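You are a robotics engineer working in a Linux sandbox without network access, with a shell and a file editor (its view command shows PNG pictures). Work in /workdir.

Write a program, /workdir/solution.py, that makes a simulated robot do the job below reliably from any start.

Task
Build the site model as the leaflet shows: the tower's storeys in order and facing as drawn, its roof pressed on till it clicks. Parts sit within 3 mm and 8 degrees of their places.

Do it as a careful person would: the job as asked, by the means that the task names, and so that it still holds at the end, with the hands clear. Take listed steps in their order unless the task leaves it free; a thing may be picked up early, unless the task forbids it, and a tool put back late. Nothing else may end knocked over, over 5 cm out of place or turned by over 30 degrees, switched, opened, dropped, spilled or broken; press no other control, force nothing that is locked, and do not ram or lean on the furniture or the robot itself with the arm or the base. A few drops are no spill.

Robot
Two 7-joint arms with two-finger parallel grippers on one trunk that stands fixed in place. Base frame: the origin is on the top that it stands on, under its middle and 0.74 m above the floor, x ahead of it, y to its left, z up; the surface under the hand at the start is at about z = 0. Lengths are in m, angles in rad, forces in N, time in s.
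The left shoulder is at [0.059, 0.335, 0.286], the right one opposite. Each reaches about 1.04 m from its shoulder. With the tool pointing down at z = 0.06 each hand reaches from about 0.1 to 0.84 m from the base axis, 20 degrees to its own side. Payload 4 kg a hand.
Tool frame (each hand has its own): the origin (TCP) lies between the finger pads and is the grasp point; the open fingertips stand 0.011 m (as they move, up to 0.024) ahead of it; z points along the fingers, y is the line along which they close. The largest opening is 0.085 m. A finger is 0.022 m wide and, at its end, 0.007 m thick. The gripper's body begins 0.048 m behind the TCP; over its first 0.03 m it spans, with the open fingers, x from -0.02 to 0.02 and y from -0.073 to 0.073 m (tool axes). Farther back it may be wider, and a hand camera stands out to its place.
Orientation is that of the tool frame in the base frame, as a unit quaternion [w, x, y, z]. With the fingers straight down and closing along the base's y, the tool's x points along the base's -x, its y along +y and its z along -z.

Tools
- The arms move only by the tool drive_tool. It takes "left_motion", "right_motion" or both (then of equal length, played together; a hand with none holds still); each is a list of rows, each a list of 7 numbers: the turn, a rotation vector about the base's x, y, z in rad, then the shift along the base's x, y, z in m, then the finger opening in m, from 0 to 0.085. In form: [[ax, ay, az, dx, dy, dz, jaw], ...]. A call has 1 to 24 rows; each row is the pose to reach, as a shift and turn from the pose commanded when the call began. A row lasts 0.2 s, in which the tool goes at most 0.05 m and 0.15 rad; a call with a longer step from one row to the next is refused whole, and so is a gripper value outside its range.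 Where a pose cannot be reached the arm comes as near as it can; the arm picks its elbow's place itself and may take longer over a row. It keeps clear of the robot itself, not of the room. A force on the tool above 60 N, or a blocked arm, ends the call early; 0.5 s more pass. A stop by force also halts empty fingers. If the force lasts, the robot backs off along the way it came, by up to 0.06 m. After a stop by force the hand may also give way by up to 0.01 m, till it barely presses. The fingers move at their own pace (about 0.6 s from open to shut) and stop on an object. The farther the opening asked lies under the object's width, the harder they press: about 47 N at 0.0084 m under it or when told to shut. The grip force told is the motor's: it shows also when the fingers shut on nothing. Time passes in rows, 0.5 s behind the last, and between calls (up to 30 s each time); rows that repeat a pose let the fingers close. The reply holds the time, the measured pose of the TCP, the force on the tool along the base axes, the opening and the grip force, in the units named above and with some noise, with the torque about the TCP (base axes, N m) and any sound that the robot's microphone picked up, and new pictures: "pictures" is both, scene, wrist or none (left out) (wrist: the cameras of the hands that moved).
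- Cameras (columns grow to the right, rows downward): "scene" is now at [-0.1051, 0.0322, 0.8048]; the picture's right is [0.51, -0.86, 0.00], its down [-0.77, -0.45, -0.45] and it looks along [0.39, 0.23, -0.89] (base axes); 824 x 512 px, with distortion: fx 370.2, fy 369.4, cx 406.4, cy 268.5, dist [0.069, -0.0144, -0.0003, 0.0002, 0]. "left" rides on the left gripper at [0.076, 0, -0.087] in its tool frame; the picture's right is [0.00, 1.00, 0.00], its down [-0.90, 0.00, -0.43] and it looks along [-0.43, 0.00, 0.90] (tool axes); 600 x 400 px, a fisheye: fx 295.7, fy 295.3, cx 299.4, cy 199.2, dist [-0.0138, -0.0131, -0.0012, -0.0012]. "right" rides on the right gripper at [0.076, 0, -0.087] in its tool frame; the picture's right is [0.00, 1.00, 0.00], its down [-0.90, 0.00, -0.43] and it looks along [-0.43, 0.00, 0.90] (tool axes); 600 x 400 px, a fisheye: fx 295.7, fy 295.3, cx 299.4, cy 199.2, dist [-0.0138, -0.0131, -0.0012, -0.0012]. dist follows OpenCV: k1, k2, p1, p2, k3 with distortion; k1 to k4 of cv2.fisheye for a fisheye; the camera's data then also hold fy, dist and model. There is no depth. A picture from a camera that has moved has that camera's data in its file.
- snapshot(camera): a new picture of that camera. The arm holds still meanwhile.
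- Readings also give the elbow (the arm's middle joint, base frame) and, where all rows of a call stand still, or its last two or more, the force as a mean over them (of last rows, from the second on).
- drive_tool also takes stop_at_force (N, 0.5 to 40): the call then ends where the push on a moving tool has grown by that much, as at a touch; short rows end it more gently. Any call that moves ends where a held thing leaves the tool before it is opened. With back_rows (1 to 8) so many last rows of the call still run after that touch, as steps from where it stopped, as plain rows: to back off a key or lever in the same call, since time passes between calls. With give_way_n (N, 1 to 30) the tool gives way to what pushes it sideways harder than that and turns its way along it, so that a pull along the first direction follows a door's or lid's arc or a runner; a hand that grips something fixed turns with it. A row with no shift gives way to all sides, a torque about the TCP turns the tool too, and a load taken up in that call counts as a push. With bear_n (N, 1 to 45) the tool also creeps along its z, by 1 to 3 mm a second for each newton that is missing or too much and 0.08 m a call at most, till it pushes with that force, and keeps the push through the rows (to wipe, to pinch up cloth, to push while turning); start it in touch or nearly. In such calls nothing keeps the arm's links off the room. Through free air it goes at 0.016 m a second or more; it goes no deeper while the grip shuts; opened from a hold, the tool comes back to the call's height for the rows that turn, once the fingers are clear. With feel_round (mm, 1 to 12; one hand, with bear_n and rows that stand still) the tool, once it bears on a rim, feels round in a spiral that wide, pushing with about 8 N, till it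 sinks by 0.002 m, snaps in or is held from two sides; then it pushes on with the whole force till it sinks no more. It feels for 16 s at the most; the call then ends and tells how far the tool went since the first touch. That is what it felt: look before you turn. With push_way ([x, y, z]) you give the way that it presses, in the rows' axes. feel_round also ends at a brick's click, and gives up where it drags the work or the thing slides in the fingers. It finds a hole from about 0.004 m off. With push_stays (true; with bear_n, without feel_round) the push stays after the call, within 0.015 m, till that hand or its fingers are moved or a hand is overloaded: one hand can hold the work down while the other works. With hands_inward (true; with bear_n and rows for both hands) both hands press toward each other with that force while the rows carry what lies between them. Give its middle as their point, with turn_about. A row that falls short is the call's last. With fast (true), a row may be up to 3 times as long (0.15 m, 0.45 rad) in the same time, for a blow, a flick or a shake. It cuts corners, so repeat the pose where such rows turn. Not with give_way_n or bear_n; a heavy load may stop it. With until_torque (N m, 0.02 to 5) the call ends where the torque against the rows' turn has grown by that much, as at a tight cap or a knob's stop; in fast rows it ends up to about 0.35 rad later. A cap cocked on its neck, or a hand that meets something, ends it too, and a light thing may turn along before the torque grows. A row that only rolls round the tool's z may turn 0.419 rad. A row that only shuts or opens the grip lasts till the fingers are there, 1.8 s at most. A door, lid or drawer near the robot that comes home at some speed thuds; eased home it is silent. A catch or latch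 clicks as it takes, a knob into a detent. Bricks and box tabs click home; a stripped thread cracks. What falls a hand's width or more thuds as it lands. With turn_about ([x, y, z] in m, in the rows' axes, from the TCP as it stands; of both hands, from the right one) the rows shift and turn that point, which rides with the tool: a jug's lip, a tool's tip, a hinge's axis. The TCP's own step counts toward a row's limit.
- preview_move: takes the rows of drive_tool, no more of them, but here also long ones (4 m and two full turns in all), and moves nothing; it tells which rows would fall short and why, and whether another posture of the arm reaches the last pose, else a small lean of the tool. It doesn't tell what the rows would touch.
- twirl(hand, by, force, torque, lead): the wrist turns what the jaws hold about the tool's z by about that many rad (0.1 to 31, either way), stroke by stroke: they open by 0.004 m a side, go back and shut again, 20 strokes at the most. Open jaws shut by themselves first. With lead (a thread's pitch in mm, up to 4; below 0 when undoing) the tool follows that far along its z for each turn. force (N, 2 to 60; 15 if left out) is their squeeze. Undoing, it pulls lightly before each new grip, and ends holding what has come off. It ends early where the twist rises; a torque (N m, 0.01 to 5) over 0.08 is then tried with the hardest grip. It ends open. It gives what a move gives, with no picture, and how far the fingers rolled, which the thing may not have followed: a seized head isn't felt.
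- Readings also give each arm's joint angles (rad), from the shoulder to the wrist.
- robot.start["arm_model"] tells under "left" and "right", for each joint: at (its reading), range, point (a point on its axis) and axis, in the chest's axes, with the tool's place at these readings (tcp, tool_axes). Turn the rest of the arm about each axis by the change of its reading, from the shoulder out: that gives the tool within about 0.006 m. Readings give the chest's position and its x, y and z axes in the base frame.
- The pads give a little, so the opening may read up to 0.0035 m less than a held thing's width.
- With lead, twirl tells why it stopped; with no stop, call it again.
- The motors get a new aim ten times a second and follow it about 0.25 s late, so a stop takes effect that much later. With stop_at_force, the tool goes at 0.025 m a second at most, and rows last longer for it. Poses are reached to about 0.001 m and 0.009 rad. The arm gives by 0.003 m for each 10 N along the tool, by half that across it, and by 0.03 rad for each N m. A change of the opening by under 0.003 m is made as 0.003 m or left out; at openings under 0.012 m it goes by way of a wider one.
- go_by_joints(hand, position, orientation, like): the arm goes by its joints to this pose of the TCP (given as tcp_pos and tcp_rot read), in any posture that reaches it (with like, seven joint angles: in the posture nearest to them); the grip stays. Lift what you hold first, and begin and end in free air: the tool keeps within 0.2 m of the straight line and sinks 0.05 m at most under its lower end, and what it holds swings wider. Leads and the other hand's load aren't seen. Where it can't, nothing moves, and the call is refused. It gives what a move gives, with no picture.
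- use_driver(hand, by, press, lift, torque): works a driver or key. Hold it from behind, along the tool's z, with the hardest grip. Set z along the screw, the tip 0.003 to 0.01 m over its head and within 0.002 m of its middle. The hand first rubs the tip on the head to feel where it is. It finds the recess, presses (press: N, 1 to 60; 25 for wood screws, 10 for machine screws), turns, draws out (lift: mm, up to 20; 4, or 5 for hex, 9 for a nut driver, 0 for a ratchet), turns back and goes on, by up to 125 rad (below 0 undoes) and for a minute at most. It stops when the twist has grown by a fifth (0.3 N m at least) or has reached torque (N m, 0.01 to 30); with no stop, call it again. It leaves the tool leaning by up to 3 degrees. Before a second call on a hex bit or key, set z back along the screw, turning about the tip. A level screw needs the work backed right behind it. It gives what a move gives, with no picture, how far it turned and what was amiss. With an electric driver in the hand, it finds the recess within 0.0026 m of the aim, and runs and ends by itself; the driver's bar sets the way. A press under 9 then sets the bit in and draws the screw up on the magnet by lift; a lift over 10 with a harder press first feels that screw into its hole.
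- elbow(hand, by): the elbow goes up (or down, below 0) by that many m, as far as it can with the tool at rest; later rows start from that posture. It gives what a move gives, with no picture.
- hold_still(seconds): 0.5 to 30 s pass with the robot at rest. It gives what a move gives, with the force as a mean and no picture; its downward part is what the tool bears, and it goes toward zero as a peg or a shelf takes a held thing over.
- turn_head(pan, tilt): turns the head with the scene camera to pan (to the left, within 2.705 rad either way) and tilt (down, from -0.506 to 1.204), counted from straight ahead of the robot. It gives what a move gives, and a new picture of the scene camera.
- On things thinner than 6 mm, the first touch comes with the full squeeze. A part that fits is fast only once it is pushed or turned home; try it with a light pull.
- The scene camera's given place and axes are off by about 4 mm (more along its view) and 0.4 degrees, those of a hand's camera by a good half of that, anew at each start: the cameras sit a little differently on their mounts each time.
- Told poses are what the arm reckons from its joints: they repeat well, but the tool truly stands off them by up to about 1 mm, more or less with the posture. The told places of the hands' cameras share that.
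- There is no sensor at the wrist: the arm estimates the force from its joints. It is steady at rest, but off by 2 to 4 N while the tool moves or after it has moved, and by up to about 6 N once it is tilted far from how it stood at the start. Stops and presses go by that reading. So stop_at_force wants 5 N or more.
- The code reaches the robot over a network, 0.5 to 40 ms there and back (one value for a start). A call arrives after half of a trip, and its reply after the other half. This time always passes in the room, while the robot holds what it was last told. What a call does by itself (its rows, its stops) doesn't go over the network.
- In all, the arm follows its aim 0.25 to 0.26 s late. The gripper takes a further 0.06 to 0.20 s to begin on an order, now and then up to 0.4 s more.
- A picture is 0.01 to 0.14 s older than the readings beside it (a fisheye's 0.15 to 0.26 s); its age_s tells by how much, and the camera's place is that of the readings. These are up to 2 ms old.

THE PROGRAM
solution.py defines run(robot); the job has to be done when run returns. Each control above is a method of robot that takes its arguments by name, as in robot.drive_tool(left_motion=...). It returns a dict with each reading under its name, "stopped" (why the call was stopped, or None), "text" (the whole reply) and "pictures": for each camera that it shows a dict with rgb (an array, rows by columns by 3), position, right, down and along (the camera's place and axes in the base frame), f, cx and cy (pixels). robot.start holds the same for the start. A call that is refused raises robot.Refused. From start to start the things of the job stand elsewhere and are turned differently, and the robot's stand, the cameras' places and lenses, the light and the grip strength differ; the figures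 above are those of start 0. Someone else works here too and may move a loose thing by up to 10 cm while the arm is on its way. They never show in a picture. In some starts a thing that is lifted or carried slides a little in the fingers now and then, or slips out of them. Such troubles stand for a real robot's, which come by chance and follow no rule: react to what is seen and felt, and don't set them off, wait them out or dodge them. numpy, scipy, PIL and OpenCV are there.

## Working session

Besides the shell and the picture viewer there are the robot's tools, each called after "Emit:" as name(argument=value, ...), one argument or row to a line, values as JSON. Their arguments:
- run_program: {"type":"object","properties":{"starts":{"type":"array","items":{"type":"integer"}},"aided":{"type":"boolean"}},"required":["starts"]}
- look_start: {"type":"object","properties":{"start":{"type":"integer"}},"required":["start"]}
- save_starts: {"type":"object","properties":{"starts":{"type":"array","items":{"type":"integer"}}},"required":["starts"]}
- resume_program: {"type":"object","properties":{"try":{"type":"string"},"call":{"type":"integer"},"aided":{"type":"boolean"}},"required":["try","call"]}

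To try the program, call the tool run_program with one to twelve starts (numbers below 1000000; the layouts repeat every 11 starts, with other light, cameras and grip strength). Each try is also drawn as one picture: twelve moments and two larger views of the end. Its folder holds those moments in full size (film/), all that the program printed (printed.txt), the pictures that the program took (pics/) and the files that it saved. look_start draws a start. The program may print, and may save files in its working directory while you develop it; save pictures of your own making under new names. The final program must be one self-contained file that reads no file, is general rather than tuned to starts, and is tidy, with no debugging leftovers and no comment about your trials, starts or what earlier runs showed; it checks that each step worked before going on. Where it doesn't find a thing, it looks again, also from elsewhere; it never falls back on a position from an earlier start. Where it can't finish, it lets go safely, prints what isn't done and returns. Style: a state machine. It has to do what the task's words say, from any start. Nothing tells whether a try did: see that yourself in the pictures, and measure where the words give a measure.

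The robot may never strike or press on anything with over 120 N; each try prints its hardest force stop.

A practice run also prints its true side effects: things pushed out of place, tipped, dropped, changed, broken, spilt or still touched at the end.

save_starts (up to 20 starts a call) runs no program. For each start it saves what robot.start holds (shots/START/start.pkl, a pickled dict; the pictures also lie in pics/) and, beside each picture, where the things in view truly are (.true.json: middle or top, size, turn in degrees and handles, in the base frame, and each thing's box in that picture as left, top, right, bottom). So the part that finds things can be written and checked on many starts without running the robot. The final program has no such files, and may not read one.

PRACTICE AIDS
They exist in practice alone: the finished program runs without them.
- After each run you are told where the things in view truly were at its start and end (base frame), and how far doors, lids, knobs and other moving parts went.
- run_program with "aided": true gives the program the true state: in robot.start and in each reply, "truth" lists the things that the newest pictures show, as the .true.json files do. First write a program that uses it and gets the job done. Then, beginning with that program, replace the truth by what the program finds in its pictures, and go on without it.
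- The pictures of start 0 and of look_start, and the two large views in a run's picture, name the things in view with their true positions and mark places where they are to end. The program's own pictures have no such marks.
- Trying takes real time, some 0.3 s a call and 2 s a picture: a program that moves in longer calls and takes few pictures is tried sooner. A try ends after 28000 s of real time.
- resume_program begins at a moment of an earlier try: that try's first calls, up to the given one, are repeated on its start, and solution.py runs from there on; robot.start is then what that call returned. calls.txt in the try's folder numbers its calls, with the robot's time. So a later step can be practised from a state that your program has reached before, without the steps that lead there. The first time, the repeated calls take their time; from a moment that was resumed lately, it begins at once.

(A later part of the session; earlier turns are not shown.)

```bash
cd /workdir && cat src/g_arm.py src/h_plan.py
```

```text
# ------------------------------------------------------------------ the arm

class Chain:
    """The joints of one arm. All postures planned here keep the third joint at zero, elbow up."""

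    LOW = np.array([-2.6, -0.7, -0.1, 0.35, -2.2, 0.15, -2.85])
    HIGH = np.array([2.6, 1.6, 0.1, 2.46, 2.2, 1.95, 2.85])

    def __init__(self, model, chest):
        axes, points = np.array(model['axis'], float), np.array(model['point']) + chest
        tool = frame(np.array(model['tcp']) + chest, Rotation.from_matrix(np.array(model['tool_axes']).T).as_matrix())
        for joint in reversed(range(7)):
            undo = self._about(points[joint], unit(axes[joint]) * -model['at'][joint])
            points[joint:], axes[joint:], tool = carry(undo, points[joint:]), axes[joint:] @ undo[:3, :3].T, undo @ tool
        self.points, self.axes, self.tool = points, unit(axes), tool
        self.foot = points[0] * (1, 1, 0)

    @staticmethod
    def _about(point, vector):
        axes = turn(vector)
        return frame(point - axes @ point, axes)

    def forward(self, angles):
        """Tool poses, and the places of shoulder, elbow and wrist, for rows of joint angles."""
        pose, places = np.eye(4), []
        for joint, (point, axis) in enumerate(zip(self.points, self.axes)):
            pose = pose @ self._about(point, angles[:, joint, None] * axis)
            if joint % 2:
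                places.append(carry(pose, point))
        return pose @ self.tool, places

    def solve(self, tools):
        """Joint angles for tool poses, and how far (rad) they stay within the joints' ranges."""
        shoulder, elbow, wrist = self.points[[1, 3, 5]]
        upper, fore = elbow[2] - shoulder[2], wrist[2] - elbow[2]
        goal = carry(tools @ inverse(self.tool), wrist) - (*self.foot[:2], shoulder[2])
        out, aside = np.hypot(goal[:, 0], goal[:, 1]) + 1e-9, wrist[1] - self.foot[1]
        swing = np.arctan2(goal[:, 1], goal[:, 0]) - np.arcsin(np.clip(aside / out, -1, 1))
        bend = np.arccos(np.clip((out ** 2 + goal[:, 2] ** 2 - upper ** 2 - fore ** 2) / (2 * upper * fore), -1, 1))
        lean = np.arctan2(out, goal[:, 2]) - np.arctan2(fore * np.sin(bend), upper + fore * np.cos(bend))
        forearm = turn(swing[:, None] * Z) @ turn((lean + bend)[:, None] * Y)
        rest = np.swapaxes(forearm, 1, 2) @ tools[:, :3, :3] @ self.tool[:3, :3].T
        angles = np.c_[swing, lean, 0 * lean, bend, np.arctan2(rest[:, 1, 2], rest[:, 0, 2]),
                       np.arccos(np.clip(rest[:, 2, 2], -1, 1)), np.arctan2(rest[:, 2, 1], -rest[:, 2, 0])]
        angles[:, ::2] *= np.sign(self.axes[::2, 2])
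        return angles, np.delete(np.minimum(angles - self.LOW, self.HIGH - angles), 2, 1).min(1)

    def links(self, angles):
        """Upper arm, forearm and wrist as blocks: first all upper arms, then all forearms, then all wrists."""
        shoulder, elbow, wrist = self.forward(angles)[1]
        return Blocks.rod(shoulder, elbow, 0.055) + Blocks.rod(elbow, wrist, 0.055) + Blocks.rod(wrist, wrist, 0.068)

    def pedestal(self):
        shoulder = self.foot + Z * self.points[1, 2]
        return Blocks.rod(self.foot - 0.1 * Z, shoulder, 0.055) + Blocks.rod(shoulder, shoulder, 0.085)


def head_blocks():
    """The mast that bears the head."""
    return (Blocks.rod(-0.1 * Z, 0.035 * Z, 0.06) + Blocks.of((-115, 78), (-36, 36), (82, 118), 10)
            + Blocks.rod(0.1 * Z, np.array([-0.13, 0, 0.85]), 0.032))


class Room:
    """What one arm has to keep clear of: small things that it works among, and large ones that it only passes.

    The large ones are known less well, so the gaps to them count half. Shunned are tool poses that gave trouble.
    """

    def __init__(self, chain, small, large, shunned):
        self.chain, self.small, self.large, self.shunned = chain, small + chain.pedestal(), large, shunned

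    def around(self, angles, tools, hand, least):
        """The room around arm and hand in each posture; it is not worked out in full where it is under least."""
        room = self.chain.links(angles).gaps(self.large, 0.04).reshape(3, -1).min(0) / 2
        for blocks, obstacles, share in ((hand[:2], self.small, 1), (hand, self.large, 0.5), (hand[2:], self.small, 1)):
            live = room > least
            room[live] = np.minimum(room[live], share * clearance(blocks, tools[live], obstacles, 0.02 / share))
        return room

    def wariness(self, tools):
        """What the tool poses cost for being like ones that gave trouble."""
        return sum(4 * ((np.linalg.norm((tools - pose)[:, :3, :3], axis=(1, 2)) < 0.5)
                        & (np.linalg.norm((tools - pose)[:, :3, 3], axis=1) < 0.03)) for pose in self.shunned)

    def check(self, tools, hand, least=0.0):
        """For each tool pose: joint angles, their slack within the ranges, and the room around arm and hand."""
        angles, slack = self.chain.solve(tools)
        room, live = np.full(len(tools), -1.0), slack > 0
        if live.any():
            room[live] = self.around(angles[live], tools[live], hand, least)
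        return angles, slack, room

    def route(self, now, start, goal, hand, headroom):
        """Legs of tool poses from start to goal that keep over the headroom except at the ends; or None."""
        ends = np.array([start, goal])
        angles = self.chain.solve(ends)[0]
        angles[0, 6] += 2 * np.pi * np.round((now[6] - angles[0, 6]) / (2 * np.pi))
        end_room, end_low = self.around(angles, ends, hand, -1), lowest(hand, ends)

        def passable(postures):
            tools = self.chain.forward(postures)[0]
            away = tools[:, None, :3, 3] - ends[:, :3, 3]
            level = np.minimum(headroom, (end_low + 2 * np.linalg.norm(away[..., :2], axis=2)).min(1) - 3 * MM)
            needed = np.minimum(margin, (end_room + 0.15 * np.linalg.norm(away, axis=2)).min(1) - 1.5 * MM)
            return (lowest(hand, tools) > level).all() and (self.around(postures, tools, hand, needed) > needed).all()

        def joined(a, b):
            return passable(sweep(a, b, 0.12)) and passable(sweep(a, b, 0.02))

        waypoints = self.waypoints(angles, ends)
        room = self.around(waypoints, self.chain.forward(waypoints)[0], hand, 0.005)
        for margin in (0.018, 0.012, 0.005):
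            way = connect(*angles, waypoints[room > np.minimum(margin, end_room.min())], joined)
            if way:
                legs = [self.chain.forward(sweep(a, b, 0.03)[1:])[0] for a, b in zip(way, way[1:])]
                legs[-1][-1] = goal
                return legs
        return None

    def waypoints(self, angles, ends):
        """Postures to try between two ends: first straight above them, then scattered more and more."""
        random, count = np.random.default_rng(0), 300
        levels = ends[:, 2, 3].min() + np.arange(0.02, 0.2, 0.02)
        above = [shifted(end, Z * (level - end[2, 3])) for level in levels for end in ends if level > end[2, 3]]
        share = np.clip(random.uniform(-0.6, 1.6, (count, 1)), 0, 1)
        between = self.chain.forward(angles[0] + share * (angles[1] - angles[0]))[0]
        scatter = random.normal((0.3, 0, 0.8, 0, 0, 0), 1, (count, 6)) * np.linspace(0.02, 0.12, count)[:, None]
        scatter[::2, 3:] = 0
        scattered = frame(between[:, :3, 3] + scatter[:, :3], turn(3 * scatter[:, 3:]) @ between[:, :3, :3])
        postures, slack = self.chain.solve(np.concatenate([above, scattered]))
        return postures[slack > 0]


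def connect(start, goal, waypoints, joined):
    """Grow a tree from each end until a waypoint joins both; give the way with its needless corners left out."""
    if joined(start, goal):
        return [start, goal]
    trees = [[start]], [[goal]]
    for point in waypoints:
        branches = [min(tree, key=lambda branch: np.linalg.norm(branch[-1] - point)) for tree in trees]
        reached = [joined(branch[-1], point) for branch in branches]
        if all(reached):
            corners, way = branches[0][1:] + [point] + branches[1][::-1], [start]
            while corners:
                k = next(k for k in reversed(range(len(corners))) if k == 0 or joined(way[-1], corners[k]))
                way, corners = way + [corners[k]], corners[k + 1:]
            return way
        if any(reached):
            k = reached.index(True)
            trees[k].append(branches[k] + [point])
    return None


def sweep(start, goal, step):
    """Postures on the straight way between two, both included."""
    return np.linspace(start, goal, int(np.linalg.norm(goal - start) / step) + 2)


def line(start, goal, step=0.015):
    """Poses on the straight way from start to goal, both included."""
    change = difference(goal, start)
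    count = int(max(np.linalg.norm(change[:3]) / step, np.linalg.norm(change[3:]) / 0.06)) + 2
    share = np.linspace(0, 1, count)[:, None]
    return frame(start[:3, 3] + share * change[:3], turn(share * change[3:]) @ start[:3, :3])


# ------------------------------------------------------------------ choosing a grip

STEEPEST = 62 * DEG  # the most that a hand leans
FINGER_GAP, RELEASE_GAP = 6.5 * MM, 3.5 * MM  # between each finger and the part, to take it and to let it go
SQUEEZE = 7 * MM  # how far under a part's width the fingers are told to close
HOVER = 0.05  # the height from which a part is approached
STRADDLE = 0.013  # the opening with which the fingertips pass the roof's mast
SHUT, STROKE = 0.004, 0.05  # the opening with which a wedged part is pushed, and how far


def opened(width, gap):
    return min(WIDEST, width + 2 * gap)


def pointing_down(yaws, pitches, rolls=(0,)):
    """Tool axes for all pairings of these angles (degrees) off straight down, and the three angles of each (rad)."""
    yaw, pitch, roll = box(yaws, pitches, rolls).T * DEG
    return turn(yaw[:, None] * Z) @ turn(pitch[:, None] * Y) @ turn((roll + np.pi)[:, None] * X), yaw, pitch, roll


def holding_costs(room, poses, grips, widths, gap, rise=HOVER):
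    """What it costs to hold a part at each pose by each grip, to open the fingers there by the gap and to rise."""
    tools = poses[:, None] @ grips
    costs = np.full(tools.shape[:2], np.inf)
    usable = (-tools[..., 2, 2] > np.cos(STEEPEST)) & (np.abs(tools[..., 2, 1]) < 0.55)
    for width in np.unique(widths):
        chosen = usable & (widths == width)
        if not chosen.any():
            continue
        low, shut = tools[chosen], hand_blocks(width)
        hand = shut[:1] + shut[2:3] + hand_blocks(opened(width, gap))
        slack, room_left = room.check(low, hand, 1.5 * MM)[1:]
        for height in np.linspace(rise, 0, int(rise / 0.055) + 2)[:-1]:
            live = room_left > 1.5 * MM
            if live.any():
                above = room.check(shifted(low[live], Z * height), hand, 1.5 * MM)
                slack[live], room_left[live] = np.minimum((slack[live], room_left[live]), above[1:])
        cost = (np.arccos(np.clip(-low[:, 2, 2], -1, 1)) ** 2 + 1.5 * ramp(slack, 0.2, 0) + room.wariness(low)
                + 3 * ramp(room_left, 4 * MM, 1.5 * MM) + 1.2 * ramp(room_left, 15 * MM, 3 * MM))
        costs[chosen] = np.where(room_left > 1.5 * MM, cost, np.inf)
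    return costs


def grip_costs(room, kind, pose, gap, rise=HOVER, here=None):
    """For each grip: its cost at the best of the pose's twins, and which twin that is."""
    twins = pose @ kind.twins
    costs = holding_costs(room, twins, *kind.grips[:2], gap, rise)
    usable = np.isfinite(costs)
    if here is not None and usable.any():
        costs[usable] += 0.15 * np.abs(room.chain.solve((twins[:, None] @ kind.grips[0])[usable])[0] - here).max(1)
    return costs.min(0), kind.twins[costs.argmin(0)]


def stage_costs(room, kind, stages, other_end, gap):
    """For each stage and grip: the cost of holding the part there, added to the grip's cost at its other end."""
    costs = np.full((len(stages), len(other_end)), np.inf)
    ways = np.c_[kind.grips[0][:, :3, 1:3].reshape(-1, 6).round(2), kind.grips[1]]
    bins = np.unique(ways, axis=0, return_inverse=True)[1].ravel()
    order = np.lexsort((other_end, bins))
    rank = np.arange(len(order)) - np.searchsorted(bins[order], bins[order])
    rows = order[(rank < 6) & np.isfinite(other_end[order])]
    if len(rows):
        costs[:, rows] = holding_costs(room, stages, kind.grips[0][rows], kind.grips[1][rows], gap) + other_end[rows]
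    return costs


def view_costs(kind):
    """How badly each grip lets the hand's camera see the part's foot."""
    grips = kind.grips[0]
    slant = np.arccos(unit(carry(grips, CAMERA) - kind.shape.middle)[:, 2])
    if kind.least_view:
        return np.where(slant > kind.least_view, ramp(slant, kind.least_view + 0.2, kind.least_view), np.inf)
    return 1.5 * ramp(slant, 60 * DEG, 90 * DEG)
```

```bash
cd /workdir && cat src/j_drive.py src/l_crew.py
```

```text
# ------------------------------------------------------------------ driving an arm

class Trouble(Exception):
    """A step did not go as planned."""


class Slipped(Trouble):
    """The part has left the fingers."""


class HeldUp(Trouble):
    """An arm did not get to the end of its way."""


class Arm:
    """One arm with its hand and camera. Moves are given as poses of the tool in the base frame.

    The joints move in small steps, so the tool stands a little off its aim, differently after each call.
    Rows are therefore counted from base, the mean of what the last short moves have shown.
    """

    def __init__(self, robot, name):
        self.robot, self.name, self.reading = robot, name, robot.start
        self.chain = Chain(robot.start['arm_model'][name], np.array(robot.start['chest position']))
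        self.jaw = min(self.opening, WIDEST)
        self.mount, self.calibrated = np.eye(4), False
        self.held, self.shunned, self.snapped = None, [], False
        self.base, self.samples = self.tool, 1

    def read(self, what):
        return self.reading[f'{self.name}_{what}']

    @property
    def tool(self):
        return frame(self.read('tcp_pos'), Rotation.from_quat(np.roll(self.read('tcp_rot'), -1)).as_matrix())

    @property
    def angles(self):
        return np.array(self.read('joint angles'))

    @property
    def opening(self):
        return self.read('opening')

    def holds(self, width):
        """Whether the fingers press on something of about that width."""
        return -4 * MM < self.opening - width < 3 * MM and self.read('grip_force') > 5

    def off(self, pose):
        """How far the TCP is from a pose."""
        return np.linalg.norm((pose - self.tool)[:3, 3])

    def view(self, picture):
        return View(picture, self.mount, (hand_shape(min(self.opening, WIDEST)), self.tool))

    def look(self):
        return self.view(self.robot.snapshot(camera=self.name)['pictures'][self.name])

    def play(self, poses, **options):
        """One call of drive_tool through the poses. Tells why it stopped early, if it did."""
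        rows = [[*map(float, np.roll(difference(pose, self.base), 3)), float(self.jaw)] for pose in poses]
        short = self.off(poses[-1]) < 0.03
        self.reading = self.robot.drive_tool(**{f'{self.name}_motion': rows}, **options)
        stopped = self.reading['stopped']
        self.samples = min(self.samples + 1, 4) if short and not stopped and self.off(poses[-1]) < 1.5 * MM else 1
        self.base = nudged(poses[-1], difference(self.tool, poses[-1]) / self.samples)
        self.snapped |= any(sound in str(self.reading.get('heard')) for sound in ('snap', 'click'))
        if self.held and stopped and 'left the tool' in stopped:
            raise Slipped('the part slipped out of the fingers')
        return stopped

    def rows(self, legs, step):
        """The legs of a way, cut into rows no longer than step, with a pause at each corner."""
        rows, last = [], self.tool
        for leg in legs:
            leg = np.concatenate([line(a, b, step / 4) for a, b in zip([last, *leg], leg)])
            count = len(rows)
            for pose, following in zip(leg, leg[1:]):
                change = difference(following, last)
                if np.linalg.norm(change[:3]) > step or np.linalg.norm(change[3:]) > 0.14:
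                    rows.append(pose)
                    last = pose
            last = leg[-1]
            rows += [last] * (1 + (len(rows) > count))
        return rows

    def follow(self, legs, step=0.04):
        """Move through free air along the legs, each a row of poses, and come to rest."""
        rows = self.rows(legs, step) + [legs[-1][-1]]
        for k, batch in enumerate(np.array_split(rows, len(rows) // 16 + 1)):
            if k:
                self.raise_elbow()
            stopped = self.play([*self.rows([batch[:1]], step)[:-1], *batch])
            miss = difference(batch[-1], self.tool)
            if stopped or np.linalg.norm(miss[:3]) > 8 * MM or np.linalg.norm(miss[3:]) > 4 * DEG:
                raise HeldUp(f'the {self.name} arm did not get through ({stopped or "it fell short"})')

    def retrace(self, legs):
        """Go back to the start of a way, from wherever on it the tool stands."""
        gaps = [np.linalg.norm((leg - self.tool) * (1, 1, 1, 4), axis=(1, 2)) for leg in legs]
        last = np.argmin([gap.min() for gap in gaps])
        passed = [*legs[:last], legs[last][:np.argmin(gaps[last]) + 1]]
        self.follow([leg[::-1] for leg in reversed(passed)], 0.03)

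    def go(self, goal, step=0.02):
        self.follow([goal[None]], step)

    def rise(self, height):
        """Straight up, as far as the arm can."""
        if height > 0:
            self.play(line(self.tool, shifted(self.tool, Z * height), 0.012))

    def feel(self, goal, force, step=0.005):
        """Move straight to the goal, but stop at a touch and ease off. Tells whether it touched."""
        way = line(self.tool, goal, max(step, self.off(goal) / 21))[1:]
        if self.play(way[-24:], stop_at_force=force):
            return True
        pressing = self.off(goal) > 2 * MM
        if pressing:
            self.play([shifted(self.tool, np.clip((self.tool - goal)[:3, 3], -6 * MM, 6 * MM))] * 2)
        return pressing

    def raise_elbow(self):
        """The elbow wanders as the arm moves: bring it back up, where the plans have it."""
        planned = self.chain.solve(self.tool[None])[0][0]
        if abs(self.angles[2]) > 0.35 and planned[1] * np.sign(self.angles[1]) > 0.12:
            self.reading = self.robot.elbow(hand=self.name, by=0.3)
            self.base, self.samples = self.tool, 1

    def unwind(self):
        """Go up, and from there by the joints into a posture that lies well within their ranges."""
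        self.rise(min(0.36 - self.tool[2, 3], 0.27))
        goal = frame(self.chain.foot + (0.3, 0, 0.45), turn(X * np.pi))
        self.reading = self.robot.go_by_joints(
            hand=self.name, position=goal[:3, 3].tolist(), like=self.chain.solve(goal[None])[0][0].tolist(),
            orientation=np.roll(Rotation.from_matrix(goal[:3, :3]).as_quat(), 1).tolist())
        self.base, self.samples = self.tool, 1

    def set_jaw(self, opening):
        self.jaw = float(np.clip(opening, 0, WIDEST))
        self.play([self.base] * 2)


# ------------------------------------------------------------------ both arms

class Move:
    """One carry of a thing: by which arm and grip, from which twin of its pose, with what gap beside it, and where to.

    The goal is told in the plate's frame if there is a place, else in the base frame.
    """

    def __init__(self, thing, arm, index, twin, gap, place, goal, cost):
        self.thing, self.kind, self.arm, self.gap, self.cost = thing, thing.kind, arm, gap, cost
        self.grip, self.width = thing.kind.grips[0][index], thing.kind.grips[1][index]
        self.twin, self.place, self.goal = twin, place, goal

    @property
    def pick(self):
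        return self.thing.estimate.pose @ self.twin @ self.grip


def cheapest(moves):
    return min(moves, key=lambda move: move.cost)


class Crew:
    """The two arms, of which one works while the other is parked: their ways, their views and their grips."""

    HEADROOM = 0.068  # the height over which a hand travels
    SWITCH = 1.2  # what it costs to change arms
    WOUND = 1.2  # the angle of the third joint from which an arm is too far from the planned postures

    def __init__(self, robot):
        self.arms = [Arm(robot, name) for name in ('left', 'right')]
        self.site = Site([arm.chain for arm in self.arms])
        self.arm = None

    def other(self, arm):
        return self.arms[arm is self.arms[0]]

    def room(self, arm, *without, closer=0.0):
        """The room for an arm, if it may come that much closer than usual to the large things.

        While it is not the working arm, the one that is counts as parked.
        """
        site, other = self.site, self.other(arm)
        tool, angles = other.tool, other.angles[None]
        if other is self.arm:
            tool = self.parking(other)
            angles = other.chain.solve(tool[None])[0]
        small = site.bench.small_blocks() if site.bench else Blocks.of((-2000, 2000), (-2000, 2000), (-100, 0))
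        for thing in site.things:
            if thing not in without and not thing.holder:
                small += thing.kind.blocks.at(site.pose_of(thing))
        large = (head_blocks() + other.chain.pedestal() + other.chain.links(angles).at(np.eye(4), 0.015)
                 + Blocks.of((-100, 100), (-80, 80), (-310, 25), 50, tool))
        if site.bench:
            large += site.bench.large_blocks()
        return Room(arm.chain, small, large.at(np.eye(4), -closer), arm.shunned)

    def route(self, arm, goal, jaw):
        """A clear way for the hand, with what it holds, while its fingers go to a new opening; or None."""
        hand = hand_blocks(min(arm.opening, WIDEST))
        if arm.held:
            hand += arm.held.kind.blocks.at(arm.held.estimate.pose)
        elif abs(jaw - arm.opening) > 5 * MM:
            hand += hand_blocks(jaw)[:12]
        return self.room(arm).route(arm.angles, arm.tool, goal, hand, self.HEADROOM if self.site.bench else 0.2)

    def travel(self, arm, goal, jaw=None):
        """Take the hand to a pose in free air. Tells whether there was a way; if held up on it, go back."""
        arm.raise_elbow()
        if abs(arm.angles[2]) > self.WOUND:
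            arm.unwind()
        legs = self.route(arm, goal, jaw or arm.jaw)
        if legs:
            arm.jaw = jaw or arm.jaw
            try:
                arm.follow(legs, 0.03 if arm.held else 0.045)
            except HeldUp:
                arm.shunned.append(goal)
                arm.retrace(legs)
                raise
        return bool(legs)

    def parking(self, arm):
        """A pose high up and to the arm's own side, as far as the walls allow."""
        foot = arm.chain.foot
        middle = self.site.bench.board[1, 3] if self.site.bench else -foot[1]
        aside = np.clip(1.7 * foot[1], middle - 0.62, middle + 0.62) - foot[1]
        bearing = np.arcsin(aside / 0.3)
        return frame(foot + (0.3 * np.cos(bearing), aside, 0.45), turn(Z * bearing) @ turn(X * np.pi))

    def park(self, arm):
        goal = self.parking(arm)
        if np.linalg.norm(difference(goal, arm.tool)[:3]) > 0.02 and not self.travel(arm, goal):
            raise Trouble(f'the {arm.name} arm has no clear way to park')

    def use(self, arm):
        """Make this arm the working one, with its camera calibrated. Gives the views that this took."""
        if arm is not self.arm:
            self.park(self.other(arm))
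            self.arm = arm
        return [] if arm.calibrated else self.calibrate_camera()

    def look_at(self, point, distance, bearing=None, slant=0.0):
        """A view of a point from above, or at about that slant, in a list; it is empty if the hand cannot get there.

        bearing, counted from the arm's own direction, is the side of the hand on which the camera should be.
        """
        arm, room = self.arm, self.room(self.arm)
        axes, yaw, _, roll = pointing_down(np.arange(-180, 180, 15), np.arange(-45, 31, 15), (-20, 0, 20))
        sight = axes @ unit(np.array([-0.3, 0, 0.95]))
        tools = frame(point - distance * sight - axes @ CAMERA, axes)
        angles, slack, room_left = room.check(tools, hand_blocks(WIDEST), 0.014)
        hidden = Blocks.rod(point - 0.045 * sight, point - distance * sight, 0).gaps(room.small) < 5 * MM
        cost = (3 * (np.arccos(-sight[:, 2]) - slant) ** 2 + ramp(slack, 0.3, 0) + np.abs(roll) + 1.5 * hidden
                + 0.25 * np.abs(angles - arm.chain.solve(arm.tool[None])[0]).max(1) + room.wariness(tools))
        if bearing is not None:
            cost += 2 * (1 - np.cos(yaw - bearing - np.arctan2(*(point - arm.chain.foot)[1::-1])))
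        cost[(room_left < 0.014) | (tools[:, 2, 3] < self.HEADROOM + 0.025)] = np.inf
        for k in np.argsort(cost)[:4]:
            if np.isfinite(cost[k]) and self.travel(arm, tools[k], WIDEST):
                return [arm.look()]
        return []

    def calibrate_camera(self):
        """Look at the plate from three sides to learn how the working arm's camera sits on its mount."""
        arm, site = self.arm, self.site
        views, fits = [], []
        side = np.sign(np.cross(site.bench.plate.pose[:3, 3] - arm.chain.foot, arm.tool[:3, 0])[2]) or 1
        for bearing, distance in ((1.7, 0.3), (0, 0.27), (-1.7, 0.3), (-0.8, 0.34), (0.8, 0.34)):
            for view in self.look_at(site.bench.plate.pose[:3, 3], distance, side * bearing) if len(views) < 3 else []:
                if site.sight_plate(view, spread(5, 2)):
                    views.append(view)
                    fits.append(site.sight_plate(view, spread(5, 2)))
        if len(views) < 2 or not all(fits):
            raise Trouble('the plate is not in sight')
        arm.mount, pose = calibrate(views, fits)
        arm.calibrated = True
        site.bench.plate = Estimate(levelled(pose, pose[2, 3]), spread(0.5, 0.1))
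        for view in views:
            view.remount(arm.mount)
        return views

    def picks(self, arm, thing, gap):
        """For each grip what it costs this arm to take the thing by it, and from which twin of its pose."""
        here = arm.chain.solve(arm.tool[None])[0]
        cost, twins = grip_costs(self.room(arm, thing), thing.kind, thing.estimate.pose, gap, here=here)
        return cost + thing.kind.grips[2] + self.SWITCH * (arm is not self.arm), twins

    def plan(self, things, places, gap):
        """The best move toward filling the hardest of the places, by way of a regrip if need be; or None."""
        kind, plate = things[0].kind, self.site.bench.plate.pose
        puts, moves = {place: {} for place in places}, {place: [] for place in places}
        for arm in (self.arm, self.other(self.arm)):
            room, picks = self.room(arm, *things), [self.picks(arm, thing, gap) for thing in things]
            for place in places:
                cost, goals = grip_costs(room, kind, plate @ place.pose, RELEASE_GAP, max(HOVER, place.entry + 0.02))
                put = cost + view_costs(kind)
                puts[place][arm] = put + kind.grips[2]
                for thing, (pick, twins) in zip(things, picks):
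                    total = pick + put
                    k = np.argmin(total)
                    moves[place].append(Move(thing, arm, k, twins[k], gap, place, place.pose @ goals[k], total[k]))
            best = max((cheapest(moves[place]) for place in places), key=lambda move: move.cost)
            if best.cost < 3.5:
                break
        if best.cost > 6 and np.isfinite(list(puts[best.place].values())).any():
            best = cheapest([best] + [move for thing in things for move in self.regrips(thing, gap, puts[best.place])])
        return best if np.isfinite(best.cost) else None

    def clearing(self, things, places):
        """A move that takes a loose part away from beside the things or their places; or None."""
        site, plate = self.site, self.site.bench.plate.pose
        needed = [site.middle_of(thing) for thing in things] + [(plate @ place.pose)[:3, 3] for place in places]
        away = {other: np.linalg.norm(site.middle_of(other) - needed, axis=1).min()
                for other in site.loose() if other not in things}
        for other in sorted(away, key=away.get):
            if away[other] < 0.12:
                move = cheapest(self.regrips(other, RELEASE_GAP, {}))
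                if np.isfinite(move.cost):
                    return move
        return None

    def nudges(self, thing):
        """Ways to push a thing that no grip fits out into the open: each a cost, an arm, and two tool poses."""
        kind, pose = thing.kind, thing.estimate.pose
        if any(np.isfinite(self.picks(arm, thing, RELEASE_GAP)[0]).any() for arm in self.arms):
            return
        bulk = (pose @ kind.blocks.poses[0])[:3, 3]
        axes = pointing_down(np.arange(0, 360, 20), (-45, -30, 0, 30), (-25, 0, 25))[0]
        tools, widths = frame(axes @ Z * (MM - fingertip(SHUT)), axes), np.full(len(axes), SHUT)
        for arm, way in product(self.arms, turn(np.arange(0, 360, 15)[:, None] * DEG * Z) @ X):
            room, end = self.room(arm, thing, closer=5 * MM), bulk + STROKE * way + 0.02 * Z
            path = shifted(pose, np.linspace(0, STROKE, 6)[:, None] * way + 4 * MM * Z)
            gaps = clearance(kind.blocks, path, room.small + room.large)
            if gaps.min() < min(gaps[0], 2 * MM) - 2.5 * MM:
                continue
            free = Blocks.rod(end, end, 0).gaps(room.small[2:] + room.large, 0.06)[0]
            behind = ((bulk - carry(pose, kind.shape.corners)) @ way).max() + 0.02
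            for aside in np.arange(-9, 10, 3) * MM:
                stops = frame(bulk + aside * np.cross(Z, way) + np.linspace(-behind, STROKE / 2, 6)[:, None] * way)
                costs = holding_costs(self.room(arm, closer=5 * MM), stops[:1], tools, widths, 0)[0]
                live = np.isfinite(costs)
                costs[live] += holding_costs(room, stops[1:], tools[live], widths[live], 0).max(0)
                k = np.argmin(costs)
                if np.isfinite(costs[k]):
                    yield costs[k] + 400 * abs(aside) - 200 * free, arm, stops[0] @ tools[k], stops[-1] @ tools[k]

    def pressing(self, roof):
        """An arm, and a tool pose in the roof's frame that sets its fingertips on both sides of the mast."""
        axes, _, pitch, _ = pointing_down(np.arange(0, 360, 90), np.arange(-32, 33, 8))
        edges = 11 * MM * np.sign(pitch)[:, None] * X + fingertip(STRADDLE) * Z
        tools = frame(ROOF_TOP * MM * Z - np.einsum('nij,nj->ni', axes, edges), axes)
        pose = self.site.pose_of(roof)
        for arm in (self.arm, self.other(self.arm)):
            costs = holding_costs(self.room(arm, roof), pose[None], tools, np.full(len(tools), STRADDLE), 0)[0]
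            costs += 0.15 * np.abs(arm.chain.solve(pose @ tools)[0] - arm.angles).max(1)
            if np.isfinite(costs.min()):
                return arm, tools[np.argmin(costs)]
        raise Trouble('there is no way to press the roof')

    def regrips(self, thing, gap, puts):
        """For each arm the best move that sets a thing down on a free spot, from where it can be taken better."""
        kind, tips = thing.kind, (90, 110) if thing.estimate.pose[2, 2] < -0.85 else (28, 90)
        stages = self.stages(thing, () if thing.estimate.upright else tips)
        upward = stages[:, 2, 2]
        onward = np.where(upward > 0.85, 30.0, 40.0)
        for arm, put in puts.items():
            costs = stage_costs(self.room(arm, thing), kind, stages, put, FINGER_GAP)
            onward = np.minimum(onward, costs.min(1) + self.SWITCH * (arm is not self.arm))
        onward += 4 * (upward < 0.99)
        for arm in self.arms:
            pick, twins = self.picks(arm, thing, gap)
            total = stage_costs(self.room(arm, thing), kind, stages, pick, RELEASE_GAP) + onward[:, None]
            stage, k = np.unravel_index(np.argmin(total), total.shape)
            yield Move(thing, arm, k, twins[k], gap, None, stages[stage], total[stage, k] + 1.5 + thing.regrips)

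    def stages(self, thing, tips):
        """Poses of a thing on a free, level spot that lies well for both arms: upright, and tipped by these degrees.

        Let go on an edge, it settles on the nearest face.
        """
        bench, kind = self.site.bench, thing.kind
        points = carry(bench.board, box(np.arange(-185, 126, 10), np.arange(-400, 401, 10), (0,)) * MM)
        beyond = bench.off_board(points).max(1)
        points[beyond > 0, 2] = bench.table
        points = points[np.abs(beyond) > 0.75 * kind.shape.radius + 5 * MM]
        room, probes = self.room(self.arm, thing), Blocks.rod(points + 0.02 * Z, points + 0.02 * Z, 0)
        free = np.minimum(probes.gaps(room.small[2:], 0.11), probes.gaps(room.large, 0.2) - 0.06)
        reach = np.linalg.norm(points[:, None, :2] - [arm.chain.foot[:2] for arm in self.arms], axis=2)
        spot = points[np.argmax(free - 0.3 * np.abs(reach.min(1) - 0.36) - 0.5 * np.maximum(reach.max(1) - 0.68, 0))]
        bearings = turn(np.arange(0, 360, 15)[:, None] * DEG * Z)
        rests = [turn(tip * DEG * axis) for tip in tips if kind.steady or tip > 45 for axis in (X, -X, Y, -Y)]
        return np.concatenate([kind.lying(bearings @ rest, *spot) for rest in (np.eye(3), *rests)])
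```

```bash
cd /workdir && cat src/m_build.py
```

```text
# ------------------------------------------------------------------ the job

def way_out(tool):
    """The way up along which open fingers pass the sides of what they straddle."""
    return unit(Z - tool[:3, 1] * tool[2, 1])


class Builder:
    """The state machine. Each state is a method that returns the next one; None ends the job.

    find_bench > survey > choose > reach > grip > carry_over > align > insert > release > verify > choose
    and at last press > inspect > retreat > report.
    search looks for a lost part, examine at one that lies oddly, and nudge frees one that lies wedged.
    set_down ends a carry to a free spot, from where the part can be taken better.
    recover and put_aside follow any trouble; give_up ends the job after too many attempts at one step.
    """

    MOST_ATTEMPTS = 30  # at one step
    LAG = 1.2 * MM  # of a part's foot behind the tool, while it is dragged over a rim

    def __init__(self, robot):
        self.robot, self.crew = robot, Crew(robot)
        self.site = self.crew.site
        self.move = self.aim = self.seat = self.origin = None
        self.attempts = self.blocks = self.most_built = self.presses = 0
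        self.clicked = False

    @property
    def arm(self):
        return self.crew.arm

    def run(self):
        """Go from state to state. Whatever fails in one, a state follows that gets the hand clear."""
        state, endings = self.find_bench, {self.give_up: self.retreat, self.retreat: self.report, self.report: None}
        while state:
            try:
                state = state()
            except Exception as trouble:
                print(f'{state.__name__}: {trouble}')
                if self.aim is not None and not isinstance(trouble, Slipped):
                    self.arm.shunned.append(self.aim)
                self.attempts, self.aim = self.attempts + 1, None
                state = endings.get(state, self.recover)
            limit = self.MOST_ATTEMPTS + 4 * (state == self.recover)
            if state in (self.choose, self.recover) and self.attempts > limit:
                state = self.give_up

    def outlooks(self):
        """Views in which to seek the plate: those of the start, then from the parked hands, then of the turned head."""
        crew, pictures = self.crew, self.robot.start['pictures']
        yield [View(pictures['scene'])] + [arm.view(pictures[arm.name]) for arm in crew.arms]
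        for arm in crew.arms:
            arm.rise(0.3 - arm.tool[2, 3])
        hindered = [arm for arm in crew.arms if not crew.travel(arm, crew.parking(arm))]
        for arm in hindered:
            crew.travel(arm, crew.parking(arm))
        yield [arm.look() for arm in crew.arms]
        for pan in (0.7, -0.7, 0.0):
            yield [View(self.robot.turn_head(pan=pan, tilt=1.1)['pictures']['scene'])]

    def travel(self, goal, jaw=None):
        if not self.crew.travel(self.arm, goal, jaw):
            raise Trouble(f'the {self.arm.name} arm has no clear way')

    def target(self, held, plate=None):
        """The tool pose that takes the part, which lies at held in the tool frame, to its goal."""
        move = self.move
        goal = (plate or self.site.bench.plate).pose @ move.goal if move.place else move.goal
        return goal @ inverse(held)

    def height(self):
        """How far the held part is above its seat."""
        return self.arm.tool[2, 3] - self.seat[2, 3]

    def held_pose(self, view):
        """Where the part lies in the tool frame now."""
        if not self.arm.holds(self.move.width):
            raise Slipped('the part is no longer between the fingers')
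        return inverse(self.arm.tool) @ self.site.sight_held(self.move.thing, view).pose

    def sits(self, thing, views):
        """Whether a built-in thing is seen at its place, in these views or else from two other sides."""
        for bearing in (1.0, -1.0, None):
            if any(self.site.in_place(thing, view) for view in views):
                return True
            if bearing:
                views = self.crew.look_at(self.site.middle_of(thing), 0.24, bearing, 0.4) or views
        self.site.unbuild(thing, views[0])
        print(f'the {thing.kind.colour} part is not at its place')
        return False

    # -- states

    def find_bench(self):
        """Find the plate, and with it the bench."""
        for views in self.outlooks():
            plate = best_of(list(filter(None, [find_plate([view], self.site.plate_shape) for view in views])))
            if plate:
                self.site.bench = Bench(Estimate(levelled(plate.pose, PLATE_TOP), plate.cov))
                return self.survey
        self.attempts += 10
        raise Trouble('the plate is not in sight')

    def survey(self):
        """Look over the bench with the nearer arm: board, leaflets and parts."""
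        crew, site, bench = self.crew, self.site, self.site.bench
        views = crew.use(min(crew.arms, key=lambda arm: np.linalg.norm(bench.board[:3, 3] - arm.chain.foot)))
        bench.board = Bench(bench.plate).board
        side = np.sign((carry(self.arm.tool, 0.2 * X) - bench.board[:3, 3])[1]) or 1
        for x, y in ((-0.2, 0.22), (0.03, 0.28), (0.06, 0), (0.03, -0.28), (-0.2, -0.22)):
            views += crew.look_at(carry(bench.board, (x, side * y, 0)), 0.33)
        bench.measure(views, site.bodies())
        site.hunt(views)
        return self.choose

    def choose(self):
        """Plan the move for the leaflet's next step."""
        crew, site, self.aim = self.crew, self.site, None
        steps, built = site.open_places(), sum(bool(thing.place) for thing in site.things)
        if built > self.most_built:
            self.most_built, self.attempts = built, 0
            for arm in crew.arms:
                arm.shunned = []
        self.attempts += 1
        if not steps:
            return self.inspect if self.clicked or self.presses >= 3 else self.press
        things = site.loose(steps[0][0].kind)
        if not things:
            return self.search
        move = crew.plan(things, steps[0], FINGER_GAP)
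        if not (move and move.thing.estimate.upright) and not all(thing.examined for thing in things):
            return self.examine
        self.move = move or crew.plan(things, steps[0], RELEASE_GAP) or crew.clearing(things, steps[0])
        return self.reach if self.move else self.nudge

    def examine(self):
        """The parts that are needed next seem toppled or out of grasp: look at each from two sides."""
        crew, site = self.crew, self.site
        for thing in site.loose(site.open_places()[0][0].kind):
            middle, thing.examined = site.middle_of(thing), True
            views = crew.look_at(middle, 0.2, -0.8, 0.45) + crew.look_at(middle, 0.2, 0.8, 0.45)
            views = [view for view in views if site.visible(view, thing) > 0.5]
            if views and not site.sight(thing, views):
                site.hunt(views)
        return self.choose

    def nudge(self):
        """No move serves the part that is needed next: if it lies wedged, push it gently out into the open."""
        name, nudges = self.site.open_places()[0][0].kind, []
        for thing in self.site.loose(name):
            thing.examined = False
            nudges += self.crew.nudges(thing)
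        if not nudges:
            raise Trouble(f'there is no way to take the {name}')
        _, arm, start, end = min(nudges, key=lambda each: each[0])
        self.crew.use(arm)
        self.aim = start
        self.travel(shifted(start, Z * HOVER), SHUT)
        if arm.feel(start, 8) and arm.feel(start, 8) or arm.feel(end, 6) and arm.feel(end, 6):
            raise Trouble(f'the {name} cannot be pushed that way')
        return self.recover

    def search(self):
        """Look for the part that is needed next, all over the bench."""
        site = self.site
        name = site.open_places()[0][0].kind
        for x, y in ((0, 0), (0, 0.27), (-0.22, 0.25), (-0.22, -0.25), (0, -0.27), (0.1, -0.4), (0.1, 0.4), (-0.15, 0)):
            for view in self.crew.look_at(carry(site.bench.board, (x, y, 0)), 0.3):
                site.sight_plate(view)
                site.review(view)
            if site.loose(name):
                return self.choose
        self.attempts += 6
        self.crew.use(self.crew.other(self.arm))
        raise Trouble(f'the {name} is not to be found')

    def reach(self):
        """Hover over the part and look at it closely; plan anew if it is not as it was thought to be."""
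        move, site = self.move, self.site
        self.crew.use(move.arm)
        self.aim = move.pick
        self.travel(shifted(self.aim, way_out(self.aim) * HOVER), opened(move.width, move.gap))
        view = self.arm.look()
        site.sight_plate(view)
        there = site.sight(move.thing, [view])
        site.review(view, move.thing)
        if not there:
            print(f'the {move.kind.colour} part is not where it was')
            self.arm.shunned.append(self.aim)
            return self.choose
        change = difference(move.pick, self.aim)
        hand = hand_blocks(move.width)[:3] + hand_blocks(self.arm.jaw)
        room_left = self.crew.room(self.arm, move.thing).check(move.pick[None], hand)[2][0]
        if np.linalg.norm(change[:3]) > 8 * MM or np.linalg.norm(change[3:]) > 12 * DEG or room_left < 0.5 * MM:
            return self.choose
        return self.grip

    def grip(self):
        """Go down around the part, close the fingers and lift it."""
        move, thing, arm = self.move, self.move.thing, self.arm
        arm.go(shifted(move.pick, way_out(move.pick) * (HOVER - 0.008)))
        if arm.feel(move.pick, 10) and arm.feel(move.pick, 10) and arm.off(move.pick) > 3 * MM:
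            raise Trouble('the fingers met something on their way down')
        if not self.site.confirm(thing, arm.look()):
            raise Trouble('the part is not between the fingers')
        seen = Estimate(thing.estimate.pose @ move.twin, thing.estimate.cov).moved(inverse(arm.tool))
        arm.set_jaw(max(move.width - SQUEEZE, move.width / 2))
        if not arm.holds(move.width):
            raise Trouble('the fingers did not close on the part')
        lift, seat = 0.035, self.site.seat_under(thing, thing.estimate.pose)
        if seat:
            lift = max(lift, PLATE_TOP + seat.pose[2, 3] + seat.entry + 0.018 - thing.estimate.pose[2, 3])
        squared = nudged(inverse(move.grip), difference(seen.pose, inverse(move.grip)) * (1, 0, 1, 0, 1, 0))
        thing.estimate = Estimate(squared, seen.cov + spread((0.4, 1, 0.4), (0.6, 0.4, 0.6)))
        thing.holder, thing.gripped, arm.held, arm.snapped = arm, squared, thing, False
        self.origin, self.blocks = self.site.pose_of(thing), 0
        arm.go(shifted(arm.tool, Z * lift), 0.012)
        return self.carry_over

    def carry_over(self):
        """Take the part to just above its goal."""
        move = self.move
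        self.aim = self.target(move.thing.estimate.pose)
        self.travel(shifted(self.aim, Z * (0.018 + (move.place.entry if move.place else 0))))
        return self.align if move.place else self.set_down

    def set_down(self):
        """Stand the part on its free spot."""
        arm = self.arm
        self.seat = self.target(self.held_pose(arm.look()))
        arm.go(shifted(self.seat, Z * 0.008))
        while arm.feel(shifted(self.seat, -Z * 0.004), 6, 0.002) and self.height() > 3 * MM and self.blocks < 3:
            self.blocks += 1
        self.move.thing.regrips += 1
        return self.release

    def align(self):
        """Bring the part over its seat, by pictures that show both."""
        arm, move = self.arm, self.move
        for height in (5 * MM, 3 * MM, 3 * MM):
            view = arm.look()
            held, plate = self.held_pose(view), self.site.sight_plate(view)
            if plate is None:
                raise Trouble('the plate is not in sight')
            self.seat = self.target(held, plate)
            change = difference(self.seat, self.aim)
            if np.linalg.norm(change[:3]) > 6 * MM or np.linalg.norm(change[3:]) > 5 * DEG:
                cost = holding_costs(self.crew.room(arm), (self.seat @ held)[None], inverse(held)[None],
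                                     np.array([move.width]), RELEASE_GAP, max(HOVER, move.place.entry + 0.02))
                self.attempts += 1
                if not np.isfinite(cost).all() or self.attempts > self.MOST_ATTEMPTS:
                    raise Trouble('the part cannot be seated as it is held now')
                return self.carry_over
            goal = shifted(self.seat, Z * (move.place.entry + height))
            change = difference(goal, arm.tool)
            arm.go(goal, 0.01)
            if np.linalg.norm(change[:2]) < 1.2 * MM and np.linalg.norm(change[3:]) < DEG and abs(change[2]) < 4 * MM:
                break
        return self.insert

    def insert(self):
        """Lower the part into its seat. If it catches on the rim, aim anew; from the second time, feel round first."""
        arm, place = self.arm, self.move.place
        for force in (6, 8):
            if self.height() > place.inside:
                arm.feel(shifted(self.seat, Z * max(place.entry - 12 * MM, -3 * MM)), force, 0.002)
        if self.height() > place.inside and self.blocks:
            arm.play([arm.tool], bear_n=8, feel_round=min(1 + self.blocks, 4), push_way=[0, 0, -1])
            astray = (arm.tool - self.seat)[:3, 3] * (1, 1, 0)
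            if self.height() < place.inside:
                self.seat = shifted(self.seat, unit(astray) * max(np.linalg.norm(astray) - self.LAG, 0))
                arm.feel(shifted(self.seat, Z * self.height()), 8)
        if self.height() > place.inside:
            self.blocks += 1
            arm.rise(place.entry + 4 * MM - self.height())
            if self.blocks > 4:
                raise Trouble('the part does not go into its seat')
            return self.align
        for force in (8, 12, 16):
            if self.height() > place.proud + 1.5 * MM:
                arm.feel(shifted(self.seat, -Z * 4 * MM), force)
        return self.release

    def release(self):
        """Let go of the part, and rise clear of it."""
        move, arm = self.move, self.arm
        arm.set_jaw(opened(move.width, RELEASE_GAP))
        move.thing.estimate = move.thing.estimate.loosened(spread(1, 2)).moved(arm.tool)
        move.thing.holder, move.thing.place, arm.held, self.aim = None, move.place, None, None
        if move.place and move.place.proud:
            self.clicked, self.presses = arm.snapped, 0
        arm.go(shifted(arm.tool, Z * max(0.045, move.place.entry + 0.012 if move.place else 0)), 0.012)
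        return self.verify

    def verify(self):
        """See whether the part stayed as it was put."""
        thing, views = self.move.thing, [self.arm.look()]
        if thing.place:
            self.sits(thing, views)
        else:
            self.site.sight(thing, views)
        return self.choose

    def press(self):
        """Set the fingertips on the roof and press till it clicks."""
        site = self.site
        roof = next(thing for thing in site.things if thing.place.proud)
        arm, tool = self.crew.pressing(roof)
        self.crew.use(arm)
        self.aim = site.pose_of(roof) @ tool
        self.travel(shifted(self.aim, Z * 0.03), STRADDLE)
        site.sight_plate(arm.look())
        self.seat, arm.snapped = site.pose_of(roof) @ tool, False
        arm.go(shifted(self.seat, Z * 0.024))
        for force in (8, 10):
            if self.height() > roof.place.inside:
                arm.feel(shifted(self.seat, -Z * 2 * MM), force, 0.003)
        for force in (18, 27, 36, 45):
            if not arm.snapped and self.height() < roof.place.inside:
                arm.play([arm.tool] * 10, bear_n=force, push_way=[0, 0, -1])
        self.clicked, self.presses, self.aim = arm.snapped, self.presses + 1, None
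        arm.rise(HOVER + 0.015)
        self.sits(roof, [arm.look()])
        return self.choose

    def inspect(self):
        """A last look at all that could have been knocked from its place."""
        views = self.crew.look_at(self.site.bench.plate.pose[:3, 3], 0.32) or [self.arm.look()]
        exposed = [thing for thing in self.site.things if 'storey' not in thing.place.kind]
        return self.retreat if all(self.sits(thing, views) for thing in exposed) else self.choose

    def recover(self):
        """After any trouble: get the hand clear, and see how things lie now."""
        arm, site = self.arm, self.site
        if site.bench is None or arm is None or not arm.calibrated and not site.things:
            return self.find_bench
        if arm.held and arm.holds(self.move.width):
            return self.put_aside
        spot = arm.tool[:3, 3] * (1, 1, 0)
        if arm.held:
            site.things.remove(arm.held)
            arm.held = None
        if self.move and arm.jaw < opened(self.move.width, RELEASE_GAP):
            arm.set_jaw(opened(self.move.width, RELEASE_GAP))
        arm.rise(HOVER)
        for view in self.crew.look_at(spot, 0.26) or [arm.look()]:
            site.sight_plate(view)
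            site.review(view)
        return self.choose

    def put_aside(self):
        """Set the held part down on a free spot, or else back where it was, to take it anew."""
        arm, move = self.arm, self.move
        if move.place and self.seat is not None and np.linalg.norm((arm.tool - self.seat)[:2, 3]) < 0.01:
            arm.rise(move.place.entry + 0.018 - self.height())
        stages, grip = self.crew.stages(move.thing, (28, 90)), inverse(move.thing.estimate.pose)
        costs = holding_costs(self.crew.room(arm), stages, grip[None], np.array([move.width]), RELEASE_GAP)[:, 0]
        best = np.argsort(costs + 8 * np.sqrt(np.abs(1 - stages[:, 2, 2])))[:3]
        for goal in (*stages[best[np.isfinite(costs[best])]], self.origin):
            if self.crew.route(arm, shifted(goal @ grip, Z * 0.018), arm.jaw):
                move.place, move.goal, self.blocks = None, goal, 0
                return self.carry_over
        return self.give_up

    def give_up(self):
        """Lower what is held till it rests, and let go."""
        arm = self.arm
        if arm and arm.held:
            arm.feel(shifted(arm.tool, -Z * arm.tool[2, 3]), 6)
            arm.set_jaw(opened(self.move.width, RELEASE_GAP))
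            self.site.things.remove(arm.held)
            arm.held = None
            arm.rise(HOVER)
        return self.retreat

    def retreat(self):
        """Take the hand clear of the work."""
        if self.arm:
            self.crew.park(self.arm)
        return self.report

    def report(self):
        """Tell how the job stands."""
        missing = [place.kind for step in self.site.open_places() for place in step]
        if missing:
            print('Not done: ' + ', '.join(missing))
        else:
            print('The model is built.' if self.clicked else 'Not done: the roof is on, but it did not click.')


def run(robot):
    Builder(robot).run()
```

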